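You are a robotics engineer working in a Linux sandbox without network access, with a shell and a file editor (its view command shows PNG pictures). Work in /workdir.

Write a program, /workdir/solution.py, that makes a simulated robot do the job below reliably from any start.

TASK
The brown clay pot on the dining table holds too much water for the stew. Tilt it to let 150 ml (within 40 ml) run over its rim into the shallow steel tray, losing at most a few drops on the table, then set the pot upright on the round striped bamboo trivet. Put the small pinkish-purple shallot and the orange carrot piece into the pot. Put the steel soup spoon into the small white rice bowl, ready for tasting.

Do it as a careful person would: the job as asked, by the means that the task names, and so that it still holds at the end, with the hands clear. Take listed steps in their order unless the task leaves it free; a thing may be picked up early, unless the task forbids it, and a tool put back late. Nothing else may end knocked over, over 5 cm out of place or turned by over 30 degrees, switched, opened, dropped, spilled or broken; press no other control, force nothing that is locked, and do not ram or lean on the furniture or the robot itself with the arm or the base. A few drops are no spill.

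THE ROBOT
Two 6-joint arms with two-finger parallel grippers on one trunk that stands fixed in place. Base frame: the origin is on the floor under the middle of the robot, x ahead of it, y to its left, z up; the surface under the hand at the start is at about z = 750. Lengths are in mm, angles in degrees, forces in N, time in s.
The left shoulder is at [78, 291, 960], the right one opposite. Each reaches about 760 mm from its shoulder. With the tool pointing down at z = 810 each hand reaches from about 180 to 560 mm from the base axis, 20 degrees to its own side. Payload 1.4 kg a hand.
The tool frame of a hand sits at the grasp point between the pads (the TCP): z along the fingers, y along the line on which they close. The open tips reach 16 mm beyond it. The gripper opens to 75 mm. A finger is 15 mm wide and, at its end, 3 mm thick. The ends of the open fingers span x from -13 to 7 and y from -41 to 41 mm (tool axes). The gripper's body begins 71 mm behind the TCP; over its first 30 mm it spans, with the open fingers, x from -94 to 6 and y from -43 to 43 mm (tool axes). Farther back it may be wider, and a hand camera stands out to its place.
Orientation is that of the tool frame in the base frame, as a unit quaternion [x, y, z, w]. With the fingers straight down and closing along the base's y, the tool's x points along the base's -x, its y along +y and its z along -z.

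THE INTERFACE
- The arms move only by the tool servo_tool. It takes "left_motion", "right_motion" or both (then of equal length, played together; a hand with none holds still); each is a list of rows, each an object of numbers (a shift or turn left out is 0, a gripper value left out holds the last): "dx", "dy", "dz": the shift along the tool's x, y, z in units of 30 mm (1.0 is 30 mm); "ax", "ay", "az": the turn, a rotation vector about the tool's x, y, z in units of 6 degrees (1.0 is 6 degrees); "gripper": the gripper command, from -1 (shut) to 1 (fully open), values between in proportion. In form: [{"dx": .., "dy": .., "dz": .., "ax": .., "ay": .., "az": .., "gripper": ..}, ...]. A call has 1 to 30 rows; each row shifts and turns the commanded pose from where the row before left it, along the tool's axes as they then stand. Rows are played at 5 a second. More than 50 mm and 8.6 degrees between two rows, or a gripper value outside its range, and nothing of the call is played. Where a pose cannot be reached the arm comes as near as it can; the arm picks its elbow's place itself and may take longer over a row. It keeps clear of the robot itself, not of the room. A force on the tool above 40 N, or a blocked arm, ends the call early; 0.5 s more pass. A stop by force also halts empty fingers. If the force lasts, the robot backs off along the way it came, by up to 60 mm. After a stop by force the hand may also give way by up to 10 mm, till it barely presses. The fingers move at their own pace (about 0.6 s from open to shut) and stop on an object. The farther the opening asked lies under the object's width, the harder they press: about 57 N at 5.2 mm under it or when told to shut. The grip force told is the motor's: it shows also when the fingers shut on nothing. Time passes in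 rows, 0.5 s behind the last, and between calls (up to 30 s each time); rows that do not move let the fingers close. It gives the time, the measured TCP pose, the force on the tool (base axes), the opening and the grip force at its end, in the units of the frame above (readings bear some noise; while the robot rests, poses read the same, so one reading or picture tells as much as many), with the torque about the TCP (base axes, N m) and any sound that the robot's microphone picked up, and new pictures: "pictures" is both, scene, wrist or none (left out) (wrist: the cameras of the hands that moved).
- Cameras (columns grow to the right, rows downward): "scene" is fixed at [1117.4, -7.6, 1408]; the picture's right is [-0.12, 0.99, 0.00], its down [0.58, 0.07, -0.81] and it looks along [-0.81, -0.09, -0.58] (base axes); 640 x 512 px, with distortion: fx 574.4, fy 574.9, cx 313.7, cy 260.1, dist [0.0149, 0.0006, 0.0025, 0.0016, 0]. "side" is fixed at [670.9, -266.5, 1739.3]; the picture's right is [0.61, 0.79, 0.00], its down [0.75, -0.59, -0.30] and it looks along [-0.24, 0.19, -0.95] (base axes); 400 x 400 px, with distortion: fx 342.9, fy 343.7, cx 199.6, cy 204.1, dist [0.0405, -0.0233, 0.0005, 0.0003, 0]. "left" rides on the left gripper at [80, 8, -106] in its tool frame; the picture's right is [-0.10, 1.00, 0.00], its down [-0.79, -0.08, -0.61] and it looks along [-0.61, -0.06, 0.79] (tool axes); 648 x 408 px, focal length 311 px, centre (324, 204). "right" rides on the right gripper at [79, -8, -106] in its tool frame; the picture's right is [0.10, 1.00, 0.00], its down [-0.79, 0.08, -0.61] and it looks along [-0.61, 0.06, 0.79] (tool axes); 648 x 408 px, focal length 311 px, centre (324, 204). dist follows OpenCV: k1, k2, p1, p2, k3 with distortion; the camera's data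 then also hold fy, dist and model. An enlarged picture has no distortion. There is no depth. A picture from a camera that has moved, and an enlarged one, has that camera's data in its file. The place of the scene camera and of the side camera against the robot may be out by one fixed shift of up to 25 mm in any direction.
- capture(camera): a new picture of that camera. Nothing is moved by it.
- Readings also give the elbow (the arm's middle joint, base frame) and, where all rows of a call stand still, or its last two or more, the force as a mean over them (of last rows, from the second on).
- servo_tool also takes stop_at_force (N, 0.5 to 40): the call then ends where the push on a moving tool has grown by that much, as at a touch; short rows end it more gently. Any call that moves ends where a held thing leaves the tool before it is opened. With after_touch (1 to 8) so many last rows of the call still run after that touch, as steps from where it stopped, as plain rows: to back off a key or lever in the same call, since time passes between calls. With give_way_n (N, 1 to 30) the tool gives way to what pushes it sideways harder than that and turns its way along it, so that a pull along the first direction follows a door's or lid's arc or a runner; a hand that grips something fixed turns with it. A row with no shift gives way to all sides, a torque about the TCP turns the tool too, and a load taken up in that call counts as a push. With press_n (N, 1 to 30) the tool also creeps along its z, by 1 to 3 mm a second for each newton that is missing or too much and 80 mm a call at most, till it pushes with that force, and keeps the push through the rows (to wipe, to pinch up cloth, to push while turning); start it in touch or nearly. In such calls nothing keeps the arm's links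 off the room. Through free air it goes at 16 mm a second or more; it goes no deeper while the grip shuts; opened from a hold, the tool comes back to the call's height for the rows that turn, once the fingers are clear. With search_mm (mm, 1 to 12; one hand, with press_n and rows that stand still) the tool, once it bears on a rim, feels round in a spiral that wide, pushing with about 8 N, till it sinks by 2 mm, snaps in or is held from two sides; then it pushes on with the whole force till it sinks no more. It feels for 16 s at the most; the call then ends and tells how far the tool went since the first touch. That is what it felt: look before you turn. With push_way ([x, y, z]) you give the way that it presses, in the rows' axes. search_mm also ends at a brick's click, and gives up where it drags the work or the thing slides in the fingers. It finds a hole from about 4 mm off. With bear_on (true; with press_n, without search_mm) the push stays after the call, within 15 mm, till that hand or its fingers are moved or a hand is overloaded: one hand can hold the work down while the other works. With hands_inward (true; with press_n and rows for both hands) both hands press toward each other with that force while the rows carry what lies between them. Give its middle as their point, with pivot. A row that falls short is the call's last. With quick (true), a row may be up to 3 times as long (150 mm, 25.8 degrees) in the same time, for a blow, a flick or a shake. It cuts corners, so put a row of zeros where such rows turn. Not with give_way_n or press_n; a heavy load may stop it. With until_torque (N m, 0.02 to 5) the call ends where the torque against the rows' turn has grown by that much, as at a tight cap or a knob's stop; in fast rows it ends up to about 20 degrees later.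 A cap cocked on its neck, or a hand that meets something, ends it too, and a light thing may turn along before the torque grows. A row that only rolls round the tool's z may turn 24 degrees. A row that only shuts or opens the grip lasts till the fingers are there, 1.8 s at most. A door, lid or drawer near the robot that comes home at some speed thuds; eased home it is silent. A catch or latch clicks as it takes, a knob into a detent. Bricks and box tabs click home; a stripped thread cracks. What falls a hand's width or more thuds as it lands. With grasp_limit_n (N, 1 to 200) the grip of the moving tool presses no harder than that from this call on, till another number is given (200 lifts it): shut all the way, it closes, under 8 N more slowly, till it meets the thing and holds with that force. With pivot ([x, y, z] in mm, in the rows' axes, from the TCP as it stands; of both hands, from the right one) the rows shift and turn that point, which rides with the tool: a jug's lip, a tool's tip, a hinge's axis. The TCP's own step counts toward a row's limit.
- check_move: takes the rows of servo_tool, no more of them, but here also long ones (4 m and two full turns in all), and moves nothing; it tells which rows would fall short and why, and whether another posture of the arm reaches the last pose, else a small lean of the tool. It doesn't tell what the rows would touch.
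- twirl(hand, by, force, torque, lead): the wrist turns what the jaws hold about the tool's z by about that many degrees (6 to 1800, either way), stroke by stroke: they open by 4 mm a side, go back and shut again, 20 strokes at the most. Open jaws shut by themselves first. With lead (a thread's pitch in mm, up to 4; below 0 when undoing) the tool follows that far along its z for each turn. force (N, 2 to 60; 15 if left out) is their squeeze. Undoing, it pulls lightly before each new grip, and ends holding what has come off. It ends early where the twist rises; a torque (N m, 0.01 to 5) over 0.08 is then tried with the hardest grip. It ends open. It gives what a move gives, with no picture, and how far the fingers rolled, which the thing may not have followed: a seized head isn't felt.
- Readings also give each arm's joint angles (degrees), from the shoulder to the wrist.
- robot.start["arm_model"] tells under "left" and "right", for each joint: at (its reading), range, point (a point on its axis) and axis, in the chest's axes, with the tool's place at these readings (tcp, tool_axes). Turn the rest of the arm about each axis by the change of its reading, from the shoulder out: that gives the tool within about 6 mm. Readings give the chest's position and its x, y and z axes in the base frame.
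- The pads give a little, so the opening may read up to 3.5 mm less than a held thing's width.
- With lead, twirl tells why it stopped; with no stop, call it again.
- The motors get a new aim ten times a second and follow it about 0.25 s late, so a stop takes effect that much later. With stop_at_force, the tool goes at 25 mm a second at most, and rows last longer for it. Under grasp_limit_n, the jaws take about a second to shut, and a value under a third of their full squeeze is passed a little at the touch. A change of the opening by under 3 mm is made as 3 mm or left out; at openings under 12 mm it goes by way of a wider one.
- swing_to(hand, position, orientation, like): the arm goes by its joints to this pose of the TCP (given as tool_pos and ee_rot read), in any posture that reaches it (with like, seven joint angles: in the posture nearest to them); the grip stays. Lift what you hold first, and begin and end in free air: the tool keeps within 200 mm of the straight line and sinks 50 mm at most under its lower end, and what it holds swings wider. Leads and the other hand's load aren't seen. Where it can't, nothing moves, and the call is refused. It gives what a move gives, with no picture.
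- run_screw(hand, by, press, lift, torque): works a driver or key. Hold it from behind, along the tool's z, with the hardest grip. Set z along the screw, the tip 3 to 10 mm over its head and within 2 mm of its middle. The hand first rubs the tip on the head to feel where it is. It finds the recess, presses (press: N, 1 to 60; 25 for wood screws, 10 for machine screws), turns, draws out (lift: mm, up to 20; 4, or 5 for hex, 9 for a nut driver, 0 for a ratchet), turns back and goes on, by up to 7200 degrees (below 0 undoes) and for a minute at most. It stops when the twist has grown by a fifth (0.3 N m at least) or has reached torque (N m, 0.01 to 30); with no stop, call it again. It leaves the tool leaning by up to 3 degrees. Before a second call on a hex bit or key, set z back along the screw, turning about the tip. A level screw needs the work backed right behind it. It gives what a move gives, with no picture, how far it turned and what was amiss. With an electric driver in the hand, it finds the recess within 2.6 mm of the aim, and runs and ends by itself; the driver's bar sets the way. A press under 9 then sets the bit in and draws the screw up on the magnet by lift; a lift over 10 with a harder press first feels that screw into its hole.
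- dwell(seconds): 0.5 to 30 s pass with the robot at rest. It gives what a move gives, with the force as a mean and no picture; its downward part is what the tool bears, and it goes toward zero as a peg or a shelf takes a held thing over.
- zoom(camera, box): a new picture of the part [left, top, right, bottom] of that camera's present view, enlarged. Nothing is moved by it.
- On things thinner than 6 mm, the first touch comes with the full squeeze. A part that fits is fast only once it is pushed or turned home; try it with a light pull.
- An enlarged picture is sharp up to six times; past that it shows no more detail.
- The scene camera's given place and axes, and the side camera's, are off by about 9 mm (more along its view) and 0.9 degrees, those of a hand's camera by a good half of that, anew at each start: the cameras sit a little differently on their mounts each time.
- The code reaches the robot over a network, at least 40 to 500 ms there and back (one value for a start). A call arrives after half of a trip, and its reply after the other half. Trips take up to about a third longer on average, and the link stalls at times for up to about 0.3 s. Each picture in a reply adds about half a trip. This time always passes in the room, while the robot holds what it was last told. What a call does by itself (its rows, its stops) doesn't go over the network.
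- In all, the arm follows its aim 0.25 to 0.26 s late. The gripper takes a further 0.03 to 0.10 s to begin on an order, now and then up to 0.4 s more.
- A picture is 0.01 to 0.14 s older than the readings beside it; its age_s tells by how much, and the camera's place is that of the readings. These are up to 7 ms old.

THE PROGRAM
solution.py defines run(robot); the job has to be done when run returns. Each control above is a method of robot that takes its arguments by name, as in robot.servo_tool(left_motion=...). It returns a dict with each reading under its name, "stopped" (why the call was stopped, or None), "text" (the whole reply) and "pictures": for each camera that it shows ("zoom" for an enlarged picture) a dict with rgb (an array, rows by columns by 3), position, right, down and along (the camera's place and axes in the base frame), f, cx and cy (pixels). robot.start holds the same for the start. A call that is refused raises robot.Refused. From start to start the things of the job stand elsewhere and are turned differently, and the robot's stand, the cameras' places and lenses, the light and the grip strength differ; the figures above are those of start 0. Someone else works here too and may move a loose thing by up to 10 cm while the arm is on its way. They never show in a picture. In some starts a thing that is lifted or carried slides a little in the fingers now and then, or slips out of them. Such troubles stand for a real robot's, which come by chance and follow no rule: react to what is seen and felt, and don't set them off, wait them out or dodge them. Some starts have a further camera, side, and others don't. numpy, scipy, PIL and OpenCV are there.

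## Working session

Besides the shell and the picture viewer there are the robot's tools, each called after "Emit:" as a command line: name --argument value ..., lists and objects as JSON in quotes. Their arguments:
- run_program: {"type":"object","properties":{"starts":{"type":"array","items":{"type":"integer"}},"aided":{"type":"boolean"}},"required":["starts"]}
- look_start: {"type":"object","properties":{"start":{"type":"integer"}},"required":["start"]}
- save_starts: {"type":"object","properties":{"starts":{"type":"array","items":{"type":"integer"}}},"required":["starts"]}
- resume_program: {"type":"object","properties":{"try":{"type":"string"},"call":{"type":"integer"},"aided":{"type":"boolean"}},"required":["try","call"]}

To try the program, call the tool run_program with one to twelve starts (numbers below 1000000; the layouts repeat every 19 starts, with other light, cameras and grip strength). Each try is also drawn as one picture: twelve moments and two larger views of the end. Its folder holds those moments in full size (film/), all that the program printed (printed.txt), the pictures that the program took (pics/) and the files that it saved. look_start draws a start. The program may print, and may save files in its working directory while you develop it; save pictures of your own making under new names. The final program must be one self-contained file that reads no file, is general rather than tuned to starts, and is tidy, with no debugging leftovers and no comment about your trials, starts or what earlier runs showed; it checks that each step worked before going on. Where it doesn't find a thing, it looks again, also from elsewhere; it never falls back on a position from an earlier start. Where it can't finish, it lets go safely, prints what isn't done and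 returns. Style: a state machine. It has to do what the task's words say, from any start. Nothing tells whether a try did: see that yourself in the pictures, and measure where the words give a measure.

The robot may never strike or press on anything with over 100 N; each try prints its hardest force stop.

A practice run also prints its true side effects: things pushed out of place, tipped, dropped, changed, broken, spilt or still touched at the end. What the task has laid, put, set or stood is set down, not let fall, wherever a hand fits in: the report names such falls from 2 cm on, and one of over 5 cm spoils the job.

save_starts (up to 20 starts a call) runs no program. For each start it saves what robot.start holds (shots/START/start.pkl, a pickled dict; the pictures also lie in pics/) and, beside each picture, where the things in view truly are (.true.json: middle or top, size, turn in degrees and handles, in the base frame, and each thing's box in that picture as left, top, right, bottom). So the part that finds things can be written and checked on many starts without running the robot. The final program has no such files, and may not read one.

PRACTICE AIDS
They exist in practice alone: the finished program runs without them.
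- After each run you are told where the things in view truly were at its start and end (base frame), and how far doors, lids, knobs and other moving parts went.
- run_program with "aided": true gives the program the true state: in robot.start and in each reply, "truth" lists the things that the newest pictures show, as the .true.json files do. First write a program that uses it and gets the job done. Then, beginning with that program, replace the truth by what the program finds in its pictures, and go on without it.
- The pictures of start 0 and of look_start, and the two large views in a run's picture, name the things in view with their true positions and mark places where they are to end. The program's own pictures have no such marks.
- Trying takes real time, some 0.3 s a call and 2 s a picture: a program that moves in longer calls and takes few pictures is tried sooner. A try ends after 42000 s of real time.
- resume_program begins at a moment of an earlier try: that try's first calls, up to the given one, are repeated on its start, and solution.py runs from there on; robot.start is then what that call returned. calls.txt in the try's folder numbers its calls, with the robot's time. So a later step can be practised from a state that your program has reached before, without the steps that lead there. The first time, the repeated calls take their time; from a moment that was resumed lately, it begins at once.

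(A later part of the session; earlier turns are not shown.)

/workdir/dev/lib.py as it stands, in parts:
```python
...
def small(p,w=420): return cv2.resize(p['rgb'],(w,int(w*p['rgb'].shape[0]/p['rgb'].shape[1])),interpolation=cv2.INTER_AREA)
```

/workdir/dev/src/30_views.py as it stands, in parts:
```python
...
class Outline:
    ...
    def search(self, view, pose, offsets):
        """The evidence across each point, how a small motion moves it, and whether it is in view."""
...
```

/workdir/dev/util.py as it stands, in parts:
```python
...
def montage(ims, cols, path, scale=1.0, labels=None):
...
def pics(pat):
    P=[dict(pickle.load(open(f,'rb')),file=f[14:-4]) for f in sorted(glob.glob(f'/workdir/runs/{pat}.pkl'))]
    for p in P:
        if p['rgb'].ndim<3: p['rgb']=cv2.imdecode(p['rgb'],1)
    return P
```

```bash
cd /workdir; ls runs/010_start382 | head -20; grep -v -e '   \. ' -e truth runs/010_start382/log.txt | cut -c1-200
```

```text
calls.txt
film
film.png
log.txt
p003_scene.pkl
p004_zscene.pkl
p005_side.pkl
p006_zside.pkl
p007_scene.pkl
p008_zscene.pkl
p009_scene.pkl
p010_zscene.pkl
p011_scene.pkl
p012_zscene.pkl
p013_scene.pkl
p014_zscene.pkl
p015_scene.pkl
p016_zscene.pkl
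p017_scene.pkl
p018_zscene.pkl
0.0 #0 STATE survey
2.9 #1 moved left 10 short [-0.2  0.2  0.1 -0.3 -0.   0. ] miss [-0.1  1.3 -1.4] q [-50.  -0. 100.  70.  90.  -0.]
7.3 #2 moved right 17 short [ 0.1  0.1 -0.4  0.4  0.2  0.3] miss [ 0.  -0.   1.5] q [-50.  -0. 100.  70.  90.  -0.]
7.3 #4 zoomed scene pot [501.8  32.8 803.4] -0.00 0.75 1.00
7.3 #6 zoomed side pot [510.   31.3 822.6] -0.00 0.66 1.00
7.3 #8 zoomed scene tray [ 444.6 -254.4  768.5] 63.45 0.81 0.99
7.3 #10 zoomed scene trivet [358.2 250.7 760.7] 0.00 0.48 0.72
7.3 #12 zoomed scene rice bowl [551.6 235.3 809.4] 0.00 0.67 0.88
7.3 #14 zoomed scene pot [501.7  33.2 809.6] -0.00 0.75 1.00
7.3 #16 zoomed scene spoon [352.5  78.9 749.8] 133.98 0.72 0.95
7.3 #16 STATE take_pot
7.3 #18 zoomed scene pot [501.7  33.2 809.5] -0.00 0.75 1.00
7.3 #18 pot plan -0.11
25.9 #19 moved right 25 short [-0.  -0.1  1.2 -0.4 -0.2 -0.1] miss [-3.1 -0.9 -4.8] q [ 24.  56.  51.  48.  65. -43.]
25.9 #20 look pot [519.3  46.8 821.2] 0.99 0.43
25.9 #20 align right [-0.6 -3.2 11.2] 2.10
28.1 #21 moved right 2 short [-0.1  1.1 -2.2  0.9 -0.1 -0.2] miss [3.4 0.5 0.9] q [ 23.  60.  44.  49.  62. -42.]
28.1 #22 look pot [527.   40.5 810.3] 0.99 0.69
28.1 #22 align right [-0.  -0.1  0.3] 0.10
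28.1 #23 room scene [-24.8  -8.7   1.5] 0.24 0.65
28.1 #23 water {'scene': np.float64(485.6250594475449), 'side': np.float64(476.5430589374096), 'hand': np.float64(497.94000511598244)}
32.4 #24 moved right 9 short [ -0.1   7.9 -15.4   8.5   0.1  -0.2] miss [ 1.4 -0.4 -4. ] q [ 27.  78.  23.  50.  63. -38.]
32.4 #24 TROUBLE the right hand did not get where it was sent
32.4 #24 STATE recover
36.0 #26 moved right 6 short [-0.2 -1.1  0.3 -1.2 -0.4 -0.1] miss [ 5.8  1.3 10.5] q [ 23.  61.  44.  51.  62. -42.]
36.0 #26 STATE take_pot
36.0 #29 zoomed side pot [368.5 245.  822.5] -0.02 0.47 0.69
36.0 #30 zoomed side pot [525.9  41.2 812.5] 0.00 0.46 0.80
36.0 #30 pot plan -0.14
40.6 #31 moved right 3 short [-0.  -1.2  1.1 -0.7 -0.3 -0.2] miss [-0.2  0.3  6.3] q [ 24.  51.  61.  37.  68. -30.]
40.6 #32 look pot [525.3  42.6 811.7] 0.99 0.69
40.6 #32 align right [-0.  -0.2  1.7] 0.10
40.6 #33 room scene [ 1.4 -1.5  1.1] 0.13 0.55
44.8 #34 moved right 8 short [ 0.1  0.5 -0.8  0.5 -0.  -0.1] miss [-0.3  1.3 -0.8] q [ 27.  66.  48.  33.  69. -27.]
44.8 #35 at rim [-4.1  1.2 -0.4] 0.50
47.6 #36 closed 3.80
47.6 #36 STATE lift_pot
50.8 #37 moved right 11 short [-0.1 -0.9  1.5 -0.6 -0.2 -0.4] miss [-0.7 -1.4  1.6] q [ 27.  69.  38.  42.  67. -25.]
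50.8 #38 hold [  1.9  70.9 -23.1] [ 0.3 -0.3  0. ] 0.19 3.80
50.8 #39 room scene [ 1.2 -8.6 -4.3] 0.64 0.45
50.8 #40 room side [-1.  -7.4 -1.7] 2.01 0.82
50.8 #40 align right [ 0.9 -2.7  1.7] 5.20
50.8 #40 watch [526.2  52.4 798.2] 1.93 {'side': 494, 'hand': 377} [517.00 41.00 796.00]
55.3 #41 moved right 6 short [-0.  -2.6  2.1 -0.4  0.1 -0.3] miss [-0.5 -1.4 13.8] q [ 26.  67.  39.  41.  66. -25.]
55.3 #41 STATE carry_to_tray
55.3 #43 zoomed scene tray [ 468.1 -244.5  768.7] 63.43 0.80 0.97
55.3 #43 direction 150.00 86.57 -0.01
55.3 #43 carry [0 1.71] -0.07
61.6 #44 moved right 18 short [-0.2  2.4 -2.   0.3 -0.9  0.1] miss [  3.2   0.5 -10.1] q [-10.  55.  57.  52.  53. -64.]
61.6 #45 hold [ -6.4  57.7 -21.1] [-4.6 -2.3 -0.1] 0.23 3.80
61.6 #46 room scene [11.  -4.4 -0.8] 3.12 0.23
61.6 #47 room side [10.1 -3.9  1.8] 3.15 0.84
61.6 #47 align right [ 2.6  1.1 -1.8] 7.30
61.6 #47 watch [ 532.5 -286.   823.8] 2.84 {'side': 476, 'hand': 355} [536.00 -290.00 822.00]
61.6 #48 confirm tray [-0.1  0.1  0.8] 0.75
61.6 #48 STATE pour
67.2 #49 moved right 8 short [-0.1 -0.3  0.1 -0.2  0.1  0. ] miss [ 1.3 -1.5  2.9] q [ -8.  43.  82.  28.  59. -60.]
67.2 #50 hold [ -3.3  67.4 -21.3] [-1.5 -2.3 -0. ] 0.20 3.80
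67.2 #51 room scene [ 8.4 -5.6 -0.2] 7.74 0.25
67.2 #52 room side [ 8.2 -3.2  1.3] 11.52 0.82
67.2 #52 align right [ 0.2  1.1 -1.3] 3.20
67.2 #52 watch [ 527.5 -278.1  804.2] 11.62 {'side': 450, 'hand': 370} [529.00 -284.00 802.00]
72.2 #53 moved right 8 short [ 0.  -0.2  0.1 -0.5  0.3  0.3] miss [ 1.8 -1.   1.8] q [ -7.  40.  88.  21.  61. -60.]
72.2 #54 hold [ -2.8  71.3 -18.4] [-0.7 -1.1 -0. ] 0.17 3.80
72.2 #55 room scene [ 7.5 -4.9  1.6] 15.00 0.28
72.2 #56 room side [ 8.6 -3.4  0.1] 16.22 0.79
72.2 #56 align right [ 0.6 -0.6 -0.1] 2.90
72.2 #56 watch [ 525.2 -278.4  801.9] 15.82 {'side': None, 'hand': 368} [527.00 -284.00 800.00]
72.2 #57 confirm tray [ 0.1 -0.1  0.7] 0.73
72.2 #57 tilts 16.22 30.33
80.4 #58 moved right 21 short [-0.1  0.4 -0.3 -0.4 -0.1  0. ] miss [ 2.4 -0.8 -1. ] q [ -7.  40.  88.  22.  61. -59.]
83.9 #60 hold [ -2.6  73.5 -17.2] [-0.4 -0.7  0. ] 0.17 3.50
83.9 #61 room scene [ 8.1 -2.2  2.3] 14.84 0.28
83.9 #62 room side [ 9.3 -1.   1.2] 15.74 0.79
83.9 #62 align right [ 0.2 -0.  -1.2] 0.20
83.9 #62 watch [ 524.9 -278.2  804.5] 15.64 {'side': None, 'hand': 238} [527.00 -282.00 804.00]
89.4 #63 moved right 11 short [ 0.1  0.7 -0.8  0.2 -0.5  0.5] miss [ 1.   1.9 -2.3] q [-10.  57.  55.  51.  55. -60.]
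89.4 #63 STATE check_pour
91.4 #65 hold [ -5.2  65.8 -19.1] [-2.6 -2.1 -0. ] 0.21 3.50
91.4 #66 room scene [10.3 -4.4  6.7] 1.23 0.22
91.4 #67 room side [10.1 -0.4 -0.4] 1.33 0.84
91.4 #67 align right [-0.  -0.7  0.4] 1.20
91.4 #67 watch [ 533.2 -284.9  813.9] 1.13 {'side': 331, 'hand': 227} [537.00 -289.00 813.00]
91.4 #67 losses [145.66 128.80] 145.67
91.4 #67 STATE stand_pot
91.4 #69 zoomed scene rice bowl [575.1 245.5 809.3] -0.00 0.68 0.88
91.4 #71 zoomed scene trivet [381.7 260.9 760.7] 0.00 0.48 0.68
91.4 #71 stand 0.02
91.4 #71 carry [0 -20.17] -0.08
103.2 #72 moved right 27 short [ 0.2 -1.4  2.8 -1.5  1.2 -0.6] miss [-0.5 -3.6  0.2] q [54. 66. 42. 36. 94. 19.]
103.2 #73 hold [ -4.2  70.2 -16.6] [-1.4 -0.9 -0. ] 0.21 3.50
103.2 #74 room scene [  2.7 -13.8  -9. ] 1.81 0.51
103.2 #74 align right [-0.6 -1.3  9. ] 2.00
103.2 #74 watch [382.7 259.5 810.2] 1.67 {'scene': 720, 'hand': 229} [378.00 250.00 804.00]
103.2 #75 confirm trivet [-0.6  2.   1.9] 0.78
109.4 #76 moved right 15 short [ 0.   1.2 -1.1  1.  -0.3  0.3] miss [-1.9 -0.6 -6.8] q [55. 64. 50. 27. 96. 20.]
113.0 #78 moved right 6 short [ 0.1 -0.5  0.4 -0.4  0.6 -0.2] miss [ 1.  -0.4  2.8] q [57. 46. 68. 28. 96. 21.]
113.0 #78 STATE check_pot
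113.0 #79 look pot [381.9 253.7 817.9] 0.98 0.59
113.0 #79 align right [-1.   2.6 -0.1] 9.10
113.0 #80 confirm trivet [-1.2  1.7  0.1] 0.81
113.0 #80 off centre 9.75
113.0 #81 room scene [10.9 -2.5  2.4] 0.35 0.68
113.0 #81 water after {'hand': np.float64(370.72097866280654), 'scene': np.float64(354.1501665365679)} [131.47 127.22]
113.0 #81 STATE spot_food
113.0 #83 zoomed scene rice bowl [575.  245.8 809.1] -0.00 0.68 0.88
125.6 #85 moved right 34 short [-1.1  2.6 -0.8 -0.4 -1.7  0.2] miss [ 4.1 -5.3 -7.8] q [-51.  -3.  99.  70.  90.   3.]
130.0 #86 moved left 17 short [ 0.2 -0.   0.5 -0.4  0.5  0.1] miss [ 0.1 -0.6 -1.7] q [ 6. 57. 39. 69. 88. -4.]
130.0 #87 look rice bowl [571.2 239.4 813.8] 0.99 0.69
130.0 #87 align left [-0.7 -1.5  0.8] 0.60
130.0 #87 foods {'shallot': array([567.5, 264.7, 776.8]), 'carrot piece': array([570.5, 225.6, 775.5])}
130.0 #87 STATE pick_food
130.0 #87 food grip -0.59 30.00
134.5 #88 moved left 14 short [ 0.  -0.  -0.8  0.6 -0.3 -0.2] miss [ 1.  -1.   3.9] q [ -6.  55.  52.  70.  62. -86.]
134.5 #89 look rice bowl [569.6 238.8 812.9] 0.99 0.51
134.5 #89 align left [-0.1  0.6 -0.1] 0.70
134.5 #89 foods {'shallot': array([567.2, 266.8, 776.8]), 'carrot piece': array([569.4, 217.7, 775.5])}
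134.5 #89 food grip -0.45 30.00
137.1 #90 moved left 4 short [ 0.2  0.9  0.6  1.2 -0.4 -0.1] miss [-10.5  -3.4 -10.8] q [ -3.  57.  58.  57.  62. -82.]
139.7 #91 moved left 8 short [ 0.1  0.4 -0.5  0.5 -0.2 -0.2] miss [-0.7 -1.1 -1.6] q [ -2.  59.  61.  54.  62. -81.]
142.3 #92 closed 26.70
144.6 #93 moved left 6 short [-0.2 -0.4 -1.3 -0.1  0.1  0. ] miss [6.9 2.3 9. ] q [ -6.  56.  53.  71.  60. -86.]
144.6 #93 STATE drop_food
147.3 #94 moved left 9 short [ 0.3 -0.3  0.4 -0.8  0.3  0.5] miss [ 0.9 -0.9 -0. ] q [  5.  11. 117.  40.  82. -35.]
147.3 #95 look pot [378.4 255.2 818.9] 0.95 0.58
147.3 #95 align left [0.1 0.1 0.9] 0.10
150.0 #96 moved left 4 short [-0.1  0.   0.1 -0.5 -0.1 -0.4] miss [ 1.4  0.2 -0.5] q [  7.  21. 119.  28.  83. -32.]
152.0 #97 moved left 5 short [-0.2 -0.3  0.2 -0.3 -0.2 -0.5] miss [0.7 0.9 0.9] q [  8.  25. 119.  23.  83. -32.]
155.6 #99 moved left 6 short [-0.2 -0.1 -0.3  0.6  0.1 -0.1] miss [-0.5  1.7  1.4] q [  6.  12. 116.  39.  83. -34.]
155.6 #99 STATE check_food
155.6 #100 look pot [378.9 256.4 818.3] 0.96 0.51
155.6 #100 align left [ 0.3 -0.2  0.3] 0.10
155.6 #100 in pot [[ 30.8 -10.5 -42.2]]
155.6 #100 STATE spot_food
155.6 #102 zoomed scene rice bowl [540.1 202.1 810.9] 0.00 0.70 0.99
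160.5 #103 moved left 7 short [ 0.  -0.1  0.2  0.1 -0.  -0. ] miss [-1.3  0.  -0.3] q [12. 47. 58. 60. 92.  1.]
160.5 #104 look rice bowl [535.2 196.5 813.1] 1.00 0.65
160.5 #104 align left [-0.7 -0.3  0.1] 1.00
160.5 #104 foods {'shallot': array([409.8, 245.7, 775.8]), 'carrot piece': array([529. , 193.8, 775.5])}
160.5 #104 STATE pick_food
160.5 #104 food grip -0.02 15.00
164.4 #105 moved left 10 short [-0.1 -0.2 -0.2  0.1 -0.1 -0.1] miss [ 1.1 -0.1  2.5] q [ 11.  43.  70.  56.  80. -50.]
164.4 #106 look rice bowl [535.5 197.9 813.8] 1.00 0.66
164.4 #106 align left [-0.   0.3  0.8] 0.20
164.4 #106 foods {'shallot': array([409.8, 245.7, 775.8]), 'carrot piece': array([529.1, 195.5, 775.5])}
164.4 #106 food grip 0.06 15.00
167.0 #107 moved left 4 short [ 0.   0.   0.2 -0.3 -0.2  0.1] miss [-0.2 -0.8 -1. ] q [ 12.  49.  74.  47.  80. -46.]
169.0 #108 moved left 5 short [-0.2 -0.1 -0.1 -0.  -0.1  0.1] miss [1.1 0.9 1.3] q [ 13.  52.  74.  43.  81. -46.]
171.6 #109 closed 24.40
173.9 #110 moved left 6 short [ 0.1 -0.3 -0.2  0.1 -0.   0. ] miss [ 1.  -0.8  3.5] q [ 11.  43.  71.  55.  80. -48.]
173.9 #110 STATE drop_food
176.5 #111 moved left 8 short [-0.1  0.3  0.1 -0.1 -0.1 -0. ] miss [-0.9  0.3 -1.9] q [  9.  18. 106.  54.  91. -11.]
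176.5 #112 look pot [378.  257.1 817.9] 1.00 0.55
176.5 #112 align left [ 0.4 -0.  -0.1] 0.20
179.1 #113 moved left 4 short [ 0.2  0.1  0.1 -0.2  0.1 -0. ] miss [-0.1 -0.5 -0.9] q [  9.  25. 113.  41.  91. -12.]
181.1 #114 moved left 5 short [-0.2 -0.1 -0.1  0.4 -0.1  0.1] miss [-0.7  0.5  1.1] q [  9.  28. 115.  36.  91. -12.]
184.7 #116 moved left 6 short [-0.2 -0.5  0.6 -0.  -0.1 -0. ] miss [-2.6  1.   0.1] q [  9.  19. 106.  54.  91. -12.]
184.7 #116 STATE check_food
184.7 #117 look pot [377.6 255.2 817.9] 0.98 0.56
184.7 #117 align left [ 0.1  0.2 -0.1] 0.00
184.7 #117 in pot [[-15.5   8.2 -43.5]]
184.7 #117 STATE take_spoon
184.7 #119 zoomed scene spoon [375.2  89.9 748.6] 133.84 0.70 0.98
189.7 #120 moved left 7 short [ 0.  -0.  -0.2  0.3  0.4 -0. ] miss [0.4 0.9 1.1] q [ 36.  39.  82.  59.  91. -11.]
189.7 #121 look spoon [374.4  77.  763.1] 1.00 0.83
192.2 #122 moved left 4 short [ 0.   0.3 -0.2 -0.2  0.2 -0.3] miss [ 1.2 -0.2 -1.6] q [ 37.  45.  85.  49.  91. -11.]
194.4 #123 moved left 6 short [-0.1  0.2 -0.1 -0.2 -0.2  0.4] miss [ 0.8 -0.6 -1. ] q [ 37.  48.  86.  45.  91. -12.]
196.6 #124 closed 10.10
198.8 #125 moved left 6 short [ 0.1 -0.6  0.   0.5  0.   0.2] miss [-1.4 -0.2  4.2] q [ 37.  41.  79.  60.  91. -12.]
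198.8 #125 STATE lay_spoon
201.4 #126 moved left 8 short [ 0.1  0.2 -0.2  0.  -0.4  0.2] miss [ 0.4 -1.9 -0.1] q [  8.  34.  83.  40.  72. -39.]
201.4 #127 look rice bowl [536.3 198.6 812.9] 0.90 0.63
201.4 #127 align left [-0.6 -0.1 -0.1] 0.40
204.0 #128 moved left 4 short [-0.3  0.3 -0.  -0.2  0.2 -0.1] miss [ 0.9  2.9 -2.5] q [ 10.  44.  79.  37.  69. -47.]
206.2 #129 moved left 6 short [ 0.1  0.1  0.2 -0.2  0.   0. ] miss [-0.8 -0.8 -1.4] q [ 11.  47.  78.  34.  69. -46.]
210.2 #131 moved left 6 short [-0.1 -0.5  0.6 -0.1  0.   0.2] miss [-1.5  0.9  1. ] q [  7.  37.  78.  45.  68. -51.]
210.2 #131 STATE check_spoon
210.2 #132 look rice bowl [535.3 198.5 813.1] 0.98 0.68
210.2 #132 align left [0.1 0.1 0.1] 0.00
212.8 #133 moved left 4 short [ 0.2  0.7 -0.7  0.4 -0.1  0.1] miss [ 0.5 -2.1 -2. ] q [ 12.  46.  59.  62.  82. -38.]
212.8 #134 look rice bowl [534.6 197.  812.8] 0.98 0.70
212.8 #134 align left [ 0.  -0.4 -0.2] 0.40
212.8 #134 STATE review
218.4 #135 moved left 19 short [-0.1  0.4 -0.  -0.2  0.  -0.2] miss [ 0.3  1.5 -1.5] q [-50.  -1. 101.  70.  91.  -1.]
218.4 #137 zoomed scene pot [383.7 257.2 818.1] -0.00 0.66 1.00
```

```bash
cd /workdir; grep -e truth runs/010_start382/log.txt | python3 -c "
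import sys,re
for l in sys.stdin:
    m=re.search(r'\[rice bowl \[([^\]]*)\] (\S+)',l)
    if m: print(l.split()[:2],m.group(1),m.group(2))" | uniq -f2; grep -e '   \. ' runs/010_start382/log.txt | sed -n '/#85 /,/#99 /p' | cut -c1-200;  grep -e truth runs/010_start383/log.txt | python3 -c "
import sys,re
for l in sys.stdin:
    m=re.search(r'\[rice bowl \[([^\]]*)\] (\S+)',l)
    if m: print(l.split()[:2],m.group(1),m.group(2))" | uniq -f2
```

```text
['7.3', '#3'] 570.00 240.00 782.00 90.00
['147.3', '#95'] 535.00 198.00 782.00 71.00
125.6 #85    . right [ 230.6 -511.8 1011.7] F [-0.8  1.4 -1.7] w 33.60 0.10 
130.0 #86    . left [569.4 247.3 892.3] F [ 3.8 -1.3  1.5] w 75.10 0.00 
134.5 #88    . left [557.4 314.5 852.6] F [-5.8 -1.7 -0.9] w 47.00 0.20 
137.1 #90    . left [575.  287.6 812.3] F [-4.7  0.   3.5] w 47.00 0.10 
139.7 #91    . left [567.2 274.4 784. ] F [-2.   1.3  3.3] w 47.00 0.20 
142.3 #92    . left [565.8 269.7 779.5] F [7.6 1.5 2.5] w 26.70 14.60 
144.6 #93    . left [551.4 310.1 843.6] F [-0.8 -0.4 -3.2] w 26.10 12.50 
147.3 #94    . left [374.6 273.2 873.8] F [ 4.5  0.  -0.2] w 26.10 12.70 
150.0 #96    . left [391.3 260.  814.1] F [0.3 0.7 2.4] w 26.10 12.00 
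152.0 #97    . left [396.4 255.7 791.5] F [-0.4  0.9  2.3] w 26.10 12.60 
153.4 #98    . left [396.8 255.4 791.2] F [0.5 0.8 1.9] w 46.10 0.00 
155.6 #99    . left [380.6 267.6 872. ] F [-1.  -1.7 -3.9] w 46.10 0.20 
['5.5', '#3'] 570.00 240.00 782.00 90.00
['119.8', '#105'] 543.00 206.00 793.00 97.00
['306.9', '#260'] 540.00 170.00 782.00 99.00
['441.2', '#347'] 540.00 171.00 782.00 100.00
```

```bash
cd /workdir/dev; python3 -c "
from lib import *
P=pics('010_start382/p08[79]*')+pics('010_start382/p095*')+pics('010_start382/p104*')
montage([p['rgb'] for p in P],2,'../view/a.png',labels=[p['file'] for p in P])"
```

```text
(no output)
```

View /workdir/view/a.png

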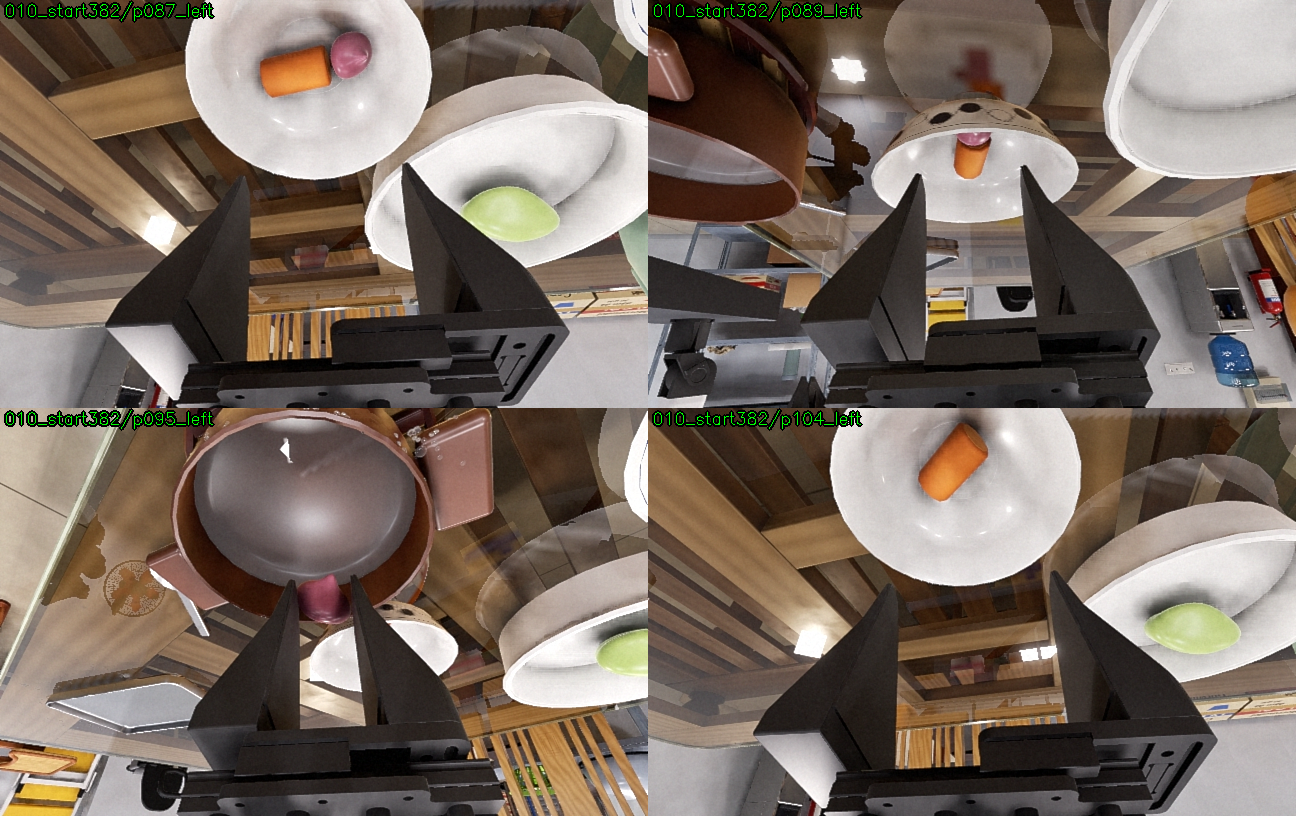

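```bash
cd /workdir; ls runs/010_start382/film runs/010_start383/film; grep -v -e truth runs/010_start383/log.txt | sed -n '/STATE spot_food/,$p' | cut -c1-170 | head -48
```

```text
runs/010_start382/film:
00_0s.png
01_12s.png
02_17s.png
03_36s.png
04_53s.png
05_72s.png
06_91s.png
07_109s.png
08_130s.png
09_157s.png
10_186s.png
11_220s.png

runs/010_start383/film:
00_0s.png
01_11s.png
02_53s.png
03_73s.png
04_104s.png
05_155s.png
06_230s.png
07_279s.png
08_307s.png
09_360s.png
10_421s.png
11_449s.png
102.6 #93 STATE spot_food
102.6 #95 zoomed scene rice bowl [568.7 229.1 812. ] -0.00 0.86 1.00
106.2 #96    . left [550.1 234.5 881.5] F [-13.5   1.2  -2.4] w 74.80 0.10 
106.2 #96 moved left 8 short [-0.2  0.1 -0.4  0.5 -0.3 -0. ] miss [-0.2  0.9  0.7] q [ 7. 48. 59. 57. 87. -6.]
106.2 #97 look rice bowl [571.2 240.7 814.2] 0.99 0.68
106.2 #97 align left [-0.6  0.1  1.2] 0.50
106.2 #97 foods {'shallot': array([568.1, 268.6, 776.8]), 'carrot piece': array([571.3, 230. , 775.5])}
106.2 #97 STATE pick_food
106.2 #97 food grip -0.77 30.00
109.5 #98    . left [555.2 311.5 855.7] F [ 3.3 -0.6  1.4] w 46.80 0.20 
109.5 #98 moved left 12 short [ 0.1  0.5 -0.7  0.6 -0.1  0.2] miss [-0.6 -1.  -1.1] q [ -7.  55.  53.  69.  59. -78.]
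109.5 #99 look rice bowl [571.5 241.4 815.6] 0.96 0.44
109.5 #99 align left [-1.1  0.9  2.6] 1.80
109.5 #99 foods {'shallot': array([568.6, 270.1, 776.8]), 'carrot piece': array([571.8, 224.1, 775.5])}
109.5 #99 food grip -0.62 30.00
111.2 #100    . left [577.4 289.1 812. ] F [1.1 1.3 4.1] w 46.90 0.00 
111.2 #100 moved left 4 short [ 0.4  1.   0.6  1.2 -0.3  0.2] miss [-10.6  -6.  -11.8] q [ -4.  59.  56.  58.  58. -76.]
113.5 #101    . left [571.3 272.6 781. ] F [-3.3  0.3  1.4] w 46.90 0.10 
113.5 #101 moved left 8 short [ 0.  -0.4  0.6 -0.2  0.4 -0. ] miss [-0.9  0.8  0.9] q [ -3.  62.  56.  56.  58. -74.]
116.9 #102    . left [570.3 271.9 778.9] F [-3.9  0.7  1. ] w 0.00 0.20 
116.9 #102 closed 0.00
116.9 #102 TROUBLE the fingers have missed the shallot
116.9 #102 STATE recover
118.0 #103    . left [568.9 269.8 777.7] F [-3.4  0.9  1.6] w 34.00 0.10 
119.8 #104    . left [552.4 306.  846.7] F [ 8.3  1.2 -0.2] w 34.00 0.00 
119.8 #104 moved left 6 short [-0.3 -1.3  1.2 -1.6  0.1  0.1] miss [3.3 3.1 5.3] q [ -7.  57.  51.  71.  57. -79.]
119.8 #104 STATE spot_food
119.8 #106 zoomed scene rice bowl [560.7 224.6 826.5] -0.01 0.33 0.28
119.8 #107 zoomed scene rice bowl [268.4 171.6 821.9] -0.00 0.33 0.29
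119.8 #108 zoomed scene rice bowl [ 466.9 -253.   812.2] 0.00 0.30 0.22
123.0 #110    . left [555.9 255.3 880.9] F [7.7 1.  0.1] w 74.60 0.10 
123.0 #110 moved left 6 short [ 0.  -0.8  0.7 -1.1  0.2  0.3] miss [2.5 0.1 4.4] q [  3.  52.  52.  64.  73. -40.]
123.0 #111 look rice bowl [549.8 210.5 801.5] 0.47 0.42
123.0 #113 zoomed scene rice bowl [557.3 224.1 821.8] -0.00 0.34 0.27
123.0 #114 zoomed scene rice bowl [269.5 172.  823.1] -0.00 0.33 0.30
123.0 #115 zoomed scene rice bowl [ 463.7 -256.1  808.3] 0.00 0.31 0.23
128.8 #117    . left [243.9 492.  993.8] F [2.3 2.3 1.6] w 74.60 0.10 
128.8 #117 moved left 18 short [-0.4  0.8 -1.1  0.5 -0.3 -0.5] miss [0.9 2.9 1.4] q [-48.   3.  98.  74.  87.  -2.]
128.8 #119 zoomed scene rice bowl [328.8 268.9 818.1] -0.00 0.35 0.41
128.8 #120 zoomed scene rice bowl [346.5 267.3 793.2] 0.01 0.35 0.45
128.8 #121 zoomed scene rice bowl [269.4 171.6 822.6] -0.00 0.32 0.32
128.8 #123 zoomed side rice bowl [693.8 213.8 823.7] -0.00 0.31 0.25
133.7 #124    . left [526.3 305.7 903.4] F [-10.   -0.4  -2.7] w 74.60 0.10 
133.7 #124 moved left 14 short [ 0.2 -0.1  0.2 -0.   0.4 -0.1] miss [-0.8 -0.1 -0.7] q [ -2.  39.  70.  54.  82. -16.]
133.7 #125 look rice bowl [618.1 361.5 838.9] 0.57 0.37
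136.1 #126    . left [528.9 124.3 901.4] F [-8.8  2.3 -1.3] w 74.60 0.00 
136.1 #126 moved left 7 short [-0.  -0.4  0.5 -0.3 -0.1 -0.1] miss [-0.2  0.4  1.2] q [ 19.  49.  52.  62.  83. -15.]
136.1 #127 look rice bowl [623.2 -83.8 800.9] 0.32 0.17
```

```bash
cd /workdir/dev; python3 -c "
from lib import *
P=pics('010_start383/p09[6-9]*left')+pics('010_start383/p10[0-9]*')
print([p['file'] for p in P])
montage([small(p,500) for p in P[:9]],3,'../view/a.png',labels=[p['file'] for p in P])"
```

```text
['010_start383/p097_left', '010_start383/p099_left', '010_start383/p105_scene', '010_start383/p106_zscene', '010_start383/p107_zscene', '010_start383/p108_zscene', '010_start383/p109_side']
```

View /workdir/view/a.png

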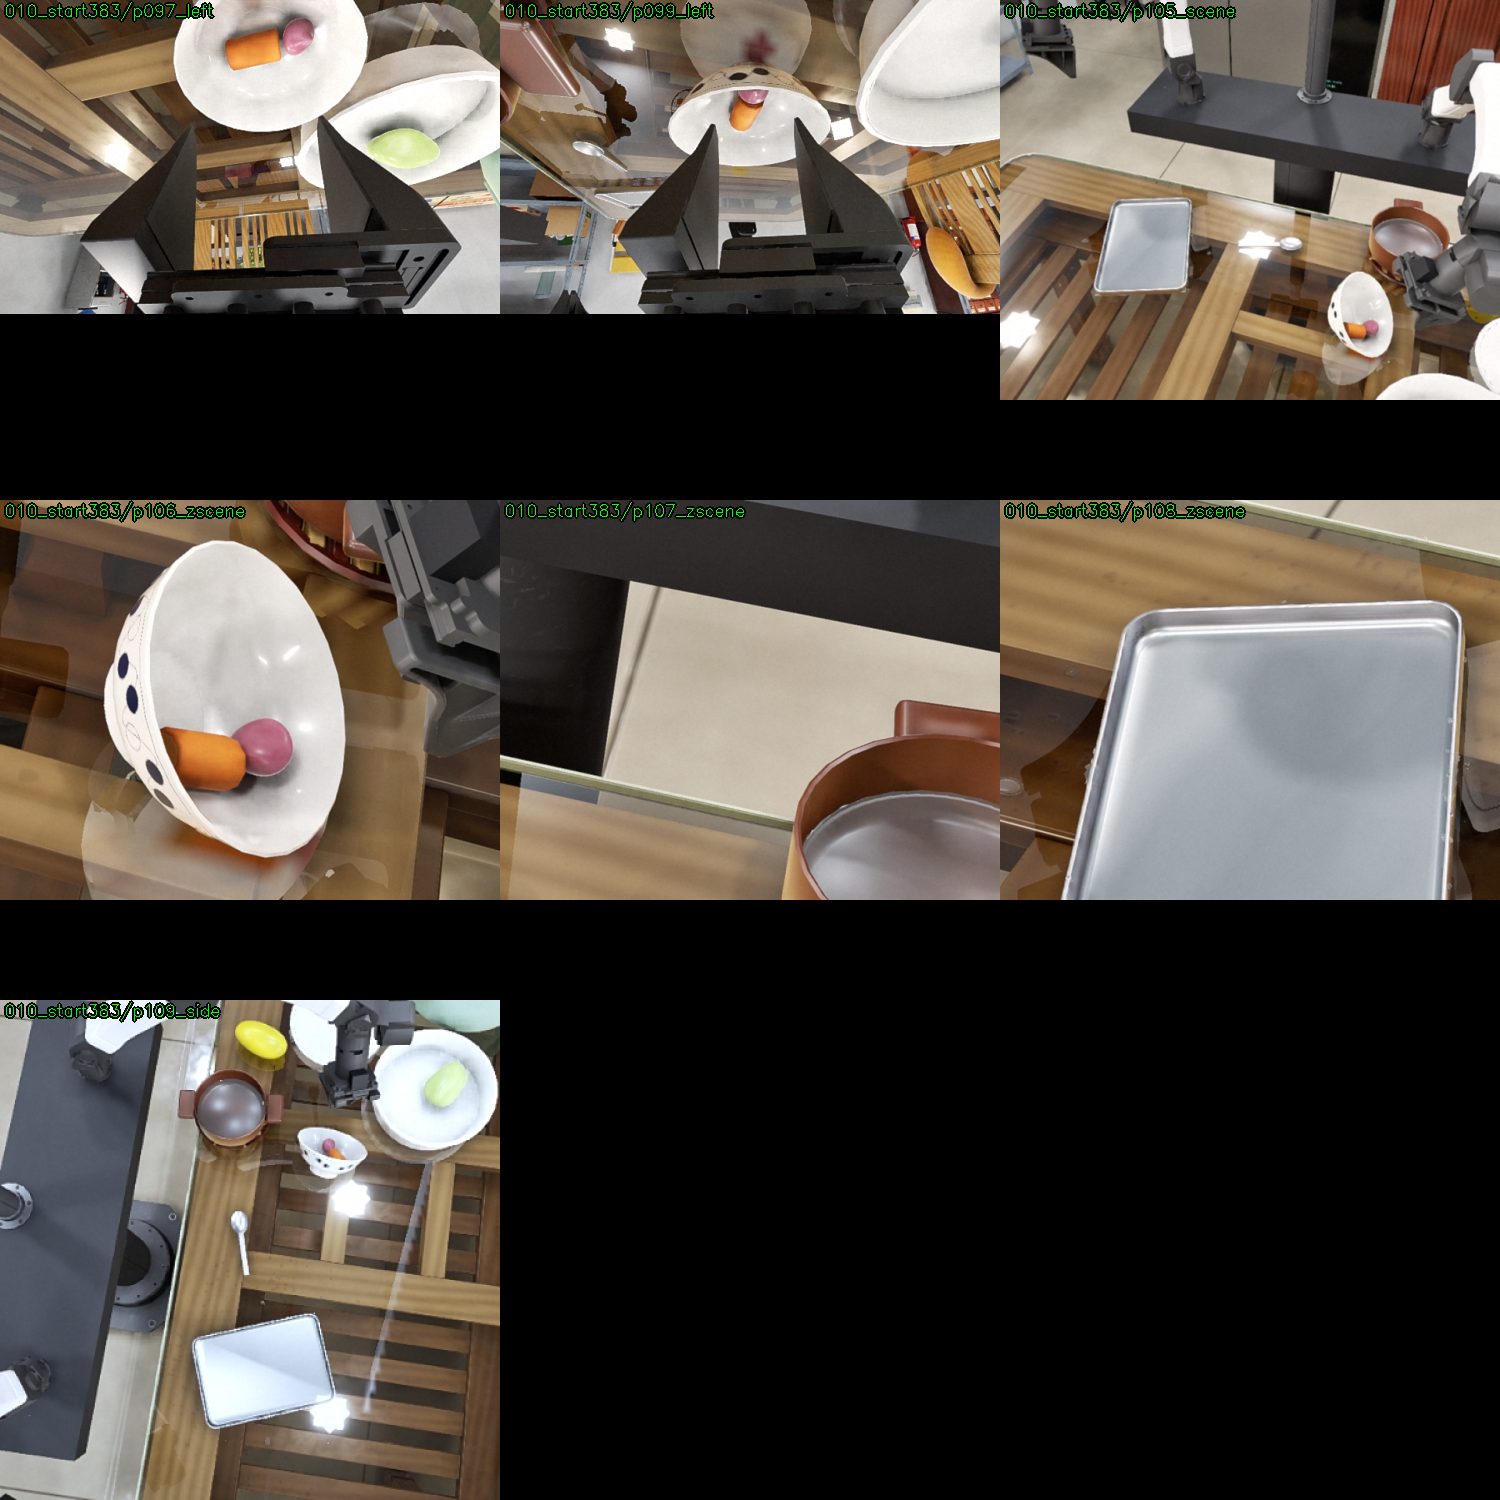

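```bash
cd /workdir; for s in 387 388 395; do echo == $s; grep -v -e truth runs/010_start$s/log.txt | grep -B5 -A3 TROUBLE | cut -c1-190; done; for s in 381 382 383 385 387 388 392 395; do echo == $s; grep -e "water" -e losses -e tilts -e "off centre" -e "in pot" -e "NOT IN" -e "food grip" runs/010_start$s/log.txt | cut -d' ' -f3- | sed 's/np.float64//g; s/\([0-9]\.[0-9]\)[0-9]*/\1/g' | tr '\n' ';' | cut -c1-700; echo; done
```

```text
== 387
left_grip_force: 10.2
left_joint angles: [34.0, 73.5, 0.0, 18.6, 80.3, 94.0, 36.2]
left_elbow: [285.9, 147.0, 1035.0]
rig
220.7 #124    . left [480.6  -1.4 841.8] F [-3.9  2.7  0. ] w 0.00 10.20 [stopped in row 6 (left hand): the held thing left the tool; the commanded pose is now the measured one]
220.7 #124 TROUBLE the left arm was stopped: stopped in row 6 (left hand): the held thing left the tool; the commanded pose is now the measured one
220.7 #124 STATE recover
221.9 #125    . left [481.   -1.4 842.3] F [-3.3  2.4  1.2] w 0.00 10.10 
221.9 #125 TROUBLE the spoon has slipped out of the fingers
221.9 #125 STATE recover
221.9 #125 STATE take_spoon
221.9 #127 zoomed scene spoon [490.3  12.8 752.1] 163.84 0.79 1.00
--
230.3 #131 moved left 5 short [ 0.1 -1.6  4.  -2.4  0.  -0.1] miss [-1.9  0.1 -3.8] q [34. 80. 22. 69. 92. 20.]
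232.5 #132    . left [497.3  -4.4 770.2] F [-7.7  5.3  2.6] w 10.30 27.80 
232.5 #132 closed 10.30
234.8 #133    . left [467.5  16.3 834.4] F [11.5 -8.3  0.6] w 10.10 28.20 
234.8 #133 moved left 6 short [  0.1  29.  -62.5  31.5  -0.    0. ] miss [ 30.1 -20.9  20.7] q [34. 61. 45. 66. 92. 20.]
234.8 #133 TROUBLE the left hand did not get where it was sent
234.8 #133 STATE recover
236.1 #134    . left [467.7  16.3 833.8] F [ 7.7 -5.9  0. ] w 10.10 27.90 
236.1 #134 STATE lay_spoon
== 388
174.6 #134 moved left 6 short [-0.1  0.4  1.2 -1.9 -0.1 -0.3] miss [ 0.7 -0.7 -8.7] q [ 70.  68.  44.  52.  83. -17.]
176.5 #135    . left [ 244.3 -217.2  778. ] F [ 3.5 -6.8  4.4] w 9.90 33.60 
176.5 #135 closed 9.90
178.3 #136    . left [ 243.6 -213.3  856.2] F [-2.7  8.7 -1.3] w 9.90 34.20 
178.3 #136 moved left 6 short [  0.1   4.7 -11.    5.5  -0.   -0. ] miss [ 0.8 -4.   6.7] q [ 70.  69.  24.  70.  83. -17.]
178.3 #136 TROUBLE the left hand did not get where it was sent
178.3 #136 STATE recover
179.2 #137    . left [ 244.8 -216.3  862. ] F [-1.   2.9 -0.2] w 9.90 33.30 
179.2 #137 STATE lay_spoon
== 395
66.3 #64    . right [216.9  82.3 813.8] F [8.8 5.5 0.4] w 6.60 53.90 
66.3 #64 moved right 15 short [ 1.   1.3  2.2 -0.4 -3.1 -1.5] miss [-20.9  -7.  -17. ] q [ 65.  33. 100.  40.  68. -89.]
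67.3 #65    . right [198.4 102.3 817.5] F [ 0.   2.1 -0.8] w 33.50 0.00 
69.1 #66    . right [220.3 102.4 928. ] F [-0.6  0.6 -4.5] w 33.50 0.00 
69.1 #66 moved right 6 short [-0.6  3.5  0.5  2.7  2.1  1.9] miss [  1.4 -20.9 -29.7] q [ 63.  22.  92.  52.  61. -99.]
69.1 #66 TROUBLE the right hand did not get where it was sent
69.1 #66 STATE recover
69.1 #66 STATE take_pot
69.1 #68 zoomed scene pot [260.1 131.9 818.7] 0.00 0.75 1.00
--
142.4 #126    . left [222.6 141.  800.3] F [ 0.1 -0.3  0.9] w 24.30 15.60 
142.4 #126 moved left 5 short [ 0.9  1.8  1.1 -3.5 -0.2  0.7] miss [ -2.1  -4.1 -10.2] q [ 43.   8. 140.  35.  73. -95.]
143.4 #127    . left [222.1 141.  800.1] F [-0.2  1.   1.1] w 44.30 0.10 
145.2 #128    . left [242.  156.1 895.1] F [-0.8  1.7 -3. ] w 44.30 0.10 
145.2 #128 moved left 6 short [ 0.6  1.   2.2 -3.2 -0.4  0.6] miss [ -2.5  -2.4 -12.9] q [  37.   -3.  126.   62.   74. -101.]
145.2 #128 TROUBLE the left hand did not get where it was sent
145.2 #128 STATE recover
145.2 #128 STATE spot_food
145.2 #130 zoomed scene rice bowl [469.7 188.5 812.2] 0.00 0.87 1.00
== 381
water {'scene': (484.5), 'side': (449.3), 'hand': (500.3)};tilts 16.0 30.4;losses [140.6] 145.3;off centre 2.9;water after {'hand': (359.0), 'scene': (350.5)} [133.9 141.2];food grip -0.3 15.0;food grip -0.2 15.0;in pot [[ 24.2   1.4 -42.2]];food grip -0.3 15.0;food grip -0.1 15.0;in pot [[-16.    0.7 -43.5]];

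== 382
water {'scene': (485.6), 'side': (476.5), 'hand': (497.9)};tilts 16.2 30.3;losses [145.6 128.8] 145.6;off centre 9.7;water after {'hand': (370.7), 'scene': (354.1)} [131.4 127.2];food grip -0.5 30.0;food grip -0.4 30.0;in pot [[ 30.8 -10.5 -42.2]];food grip -0.0 15.0;food grip 0.0 15.0;in pot [[-15.5   8.2 -43.5]];

== 383
water {'scene': (485.4), 'side': None, 'hand': (494.9)};tilts 15.9 30.3;losses [159.7 165.0] 159.7;off centre 4.3;water after {'hand': (353.8), 'scene': (340.1)} [145.2 141.1];food grip -0.7 30.0;food grip -0.6 30.0;in pot [];food grip 0.1 15.0;food grip 0.1 15.0;in pot [];food grip 0.1 15.0;food grip 0.1 15.0;in pot [];food grip -0.2 15.0;food grip -0.1 15.0;in pot [[ 16.4  -8.8 -42.2]];food grip 0.0 15.0;food grip 0.0 15.0;in pot [[-18.1  11.7 -43.5]];

== 385
water {'scene': (486.2), 'side': None, 'hand': (500.2)};tilts 15.2 30.3;losses [153.7 147.7] 150.0;off centre 5.1;water after {'hand': (363.0), 'scene': (344.8)} [141.4 137.2];food grip -0.2 15.0;food grip -0.1 15.0;in pot [[ 21.1   0.3 -42.2]];food grip 0.0 15.0;food grip 0.0 15.0;in pot [[-16.4   3.3 -43.5]];

== 387
water {'scene': (486.9), 'side': None, 'hand': (497.7)};tilts 15.9 30.2;losses [142.2 127.5] 142.2;off centre 1.4;water after {'hand': (356.6), 'scene': (330.8)} [156.0 141.0];food grip -0.3 22.0;food grip -0.2 30.0;in pot [[ 18.4   2.9 -42.2]];food grip -0.2 30.0;food grip -0.0 22.0;in pot [[-16.9  -2.4 -43.5]];

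== 388
water {'scene': (485.0), 'side': None, 'hand': (488.2)};tilts 15.7 30.4;losses [153.1] 151.5;off centre 1.3;water after {'hand': (353.5), 'scene': (333.8)} [151.2 134.6];food grip -0.2 15.0;food grip -0.0 15.0;in pot [[ 19.1  -0.6 -42.2]];food grip 0.0 15.0;food grip 0.0 15.0;in pot [[-19.   -2.  -43.5]];

== 392
water {'scene': (483.9), 'side': (471.4), 'hand': (494.5)};tilts 16.3 30.4;losses [151.9 149.4] 150.0;off centre 3.3;water after {'hand': (353.3), 'scene': (341.8)} [142.1 141.2];food grip -0.3 15.0;food grip -0.2 15.0;in pot [[ 24.6   0.2 -42.2]];food grip -0.2 15.0;food grip -0.0 15.0;in pot [[-17.8   1.3 -43.5]];

== 395
water {'scene': (481.2), 'side': None, 'hand': (494.4)};tilts 16.2 30.5;losses [268.7] 209.3;off centre 3.2;water after {'hand': (365.7), 'scene': (350.9)} [130.3 128.6];food grip -0.2 15.0;food grip -0.1 15.0;in pot [[ 16.7   9.1 -42.2]];food grip 0.0 15.0;food grip 0.0 15.0;in pot [[-21.9  -5.  -43.5]];
```

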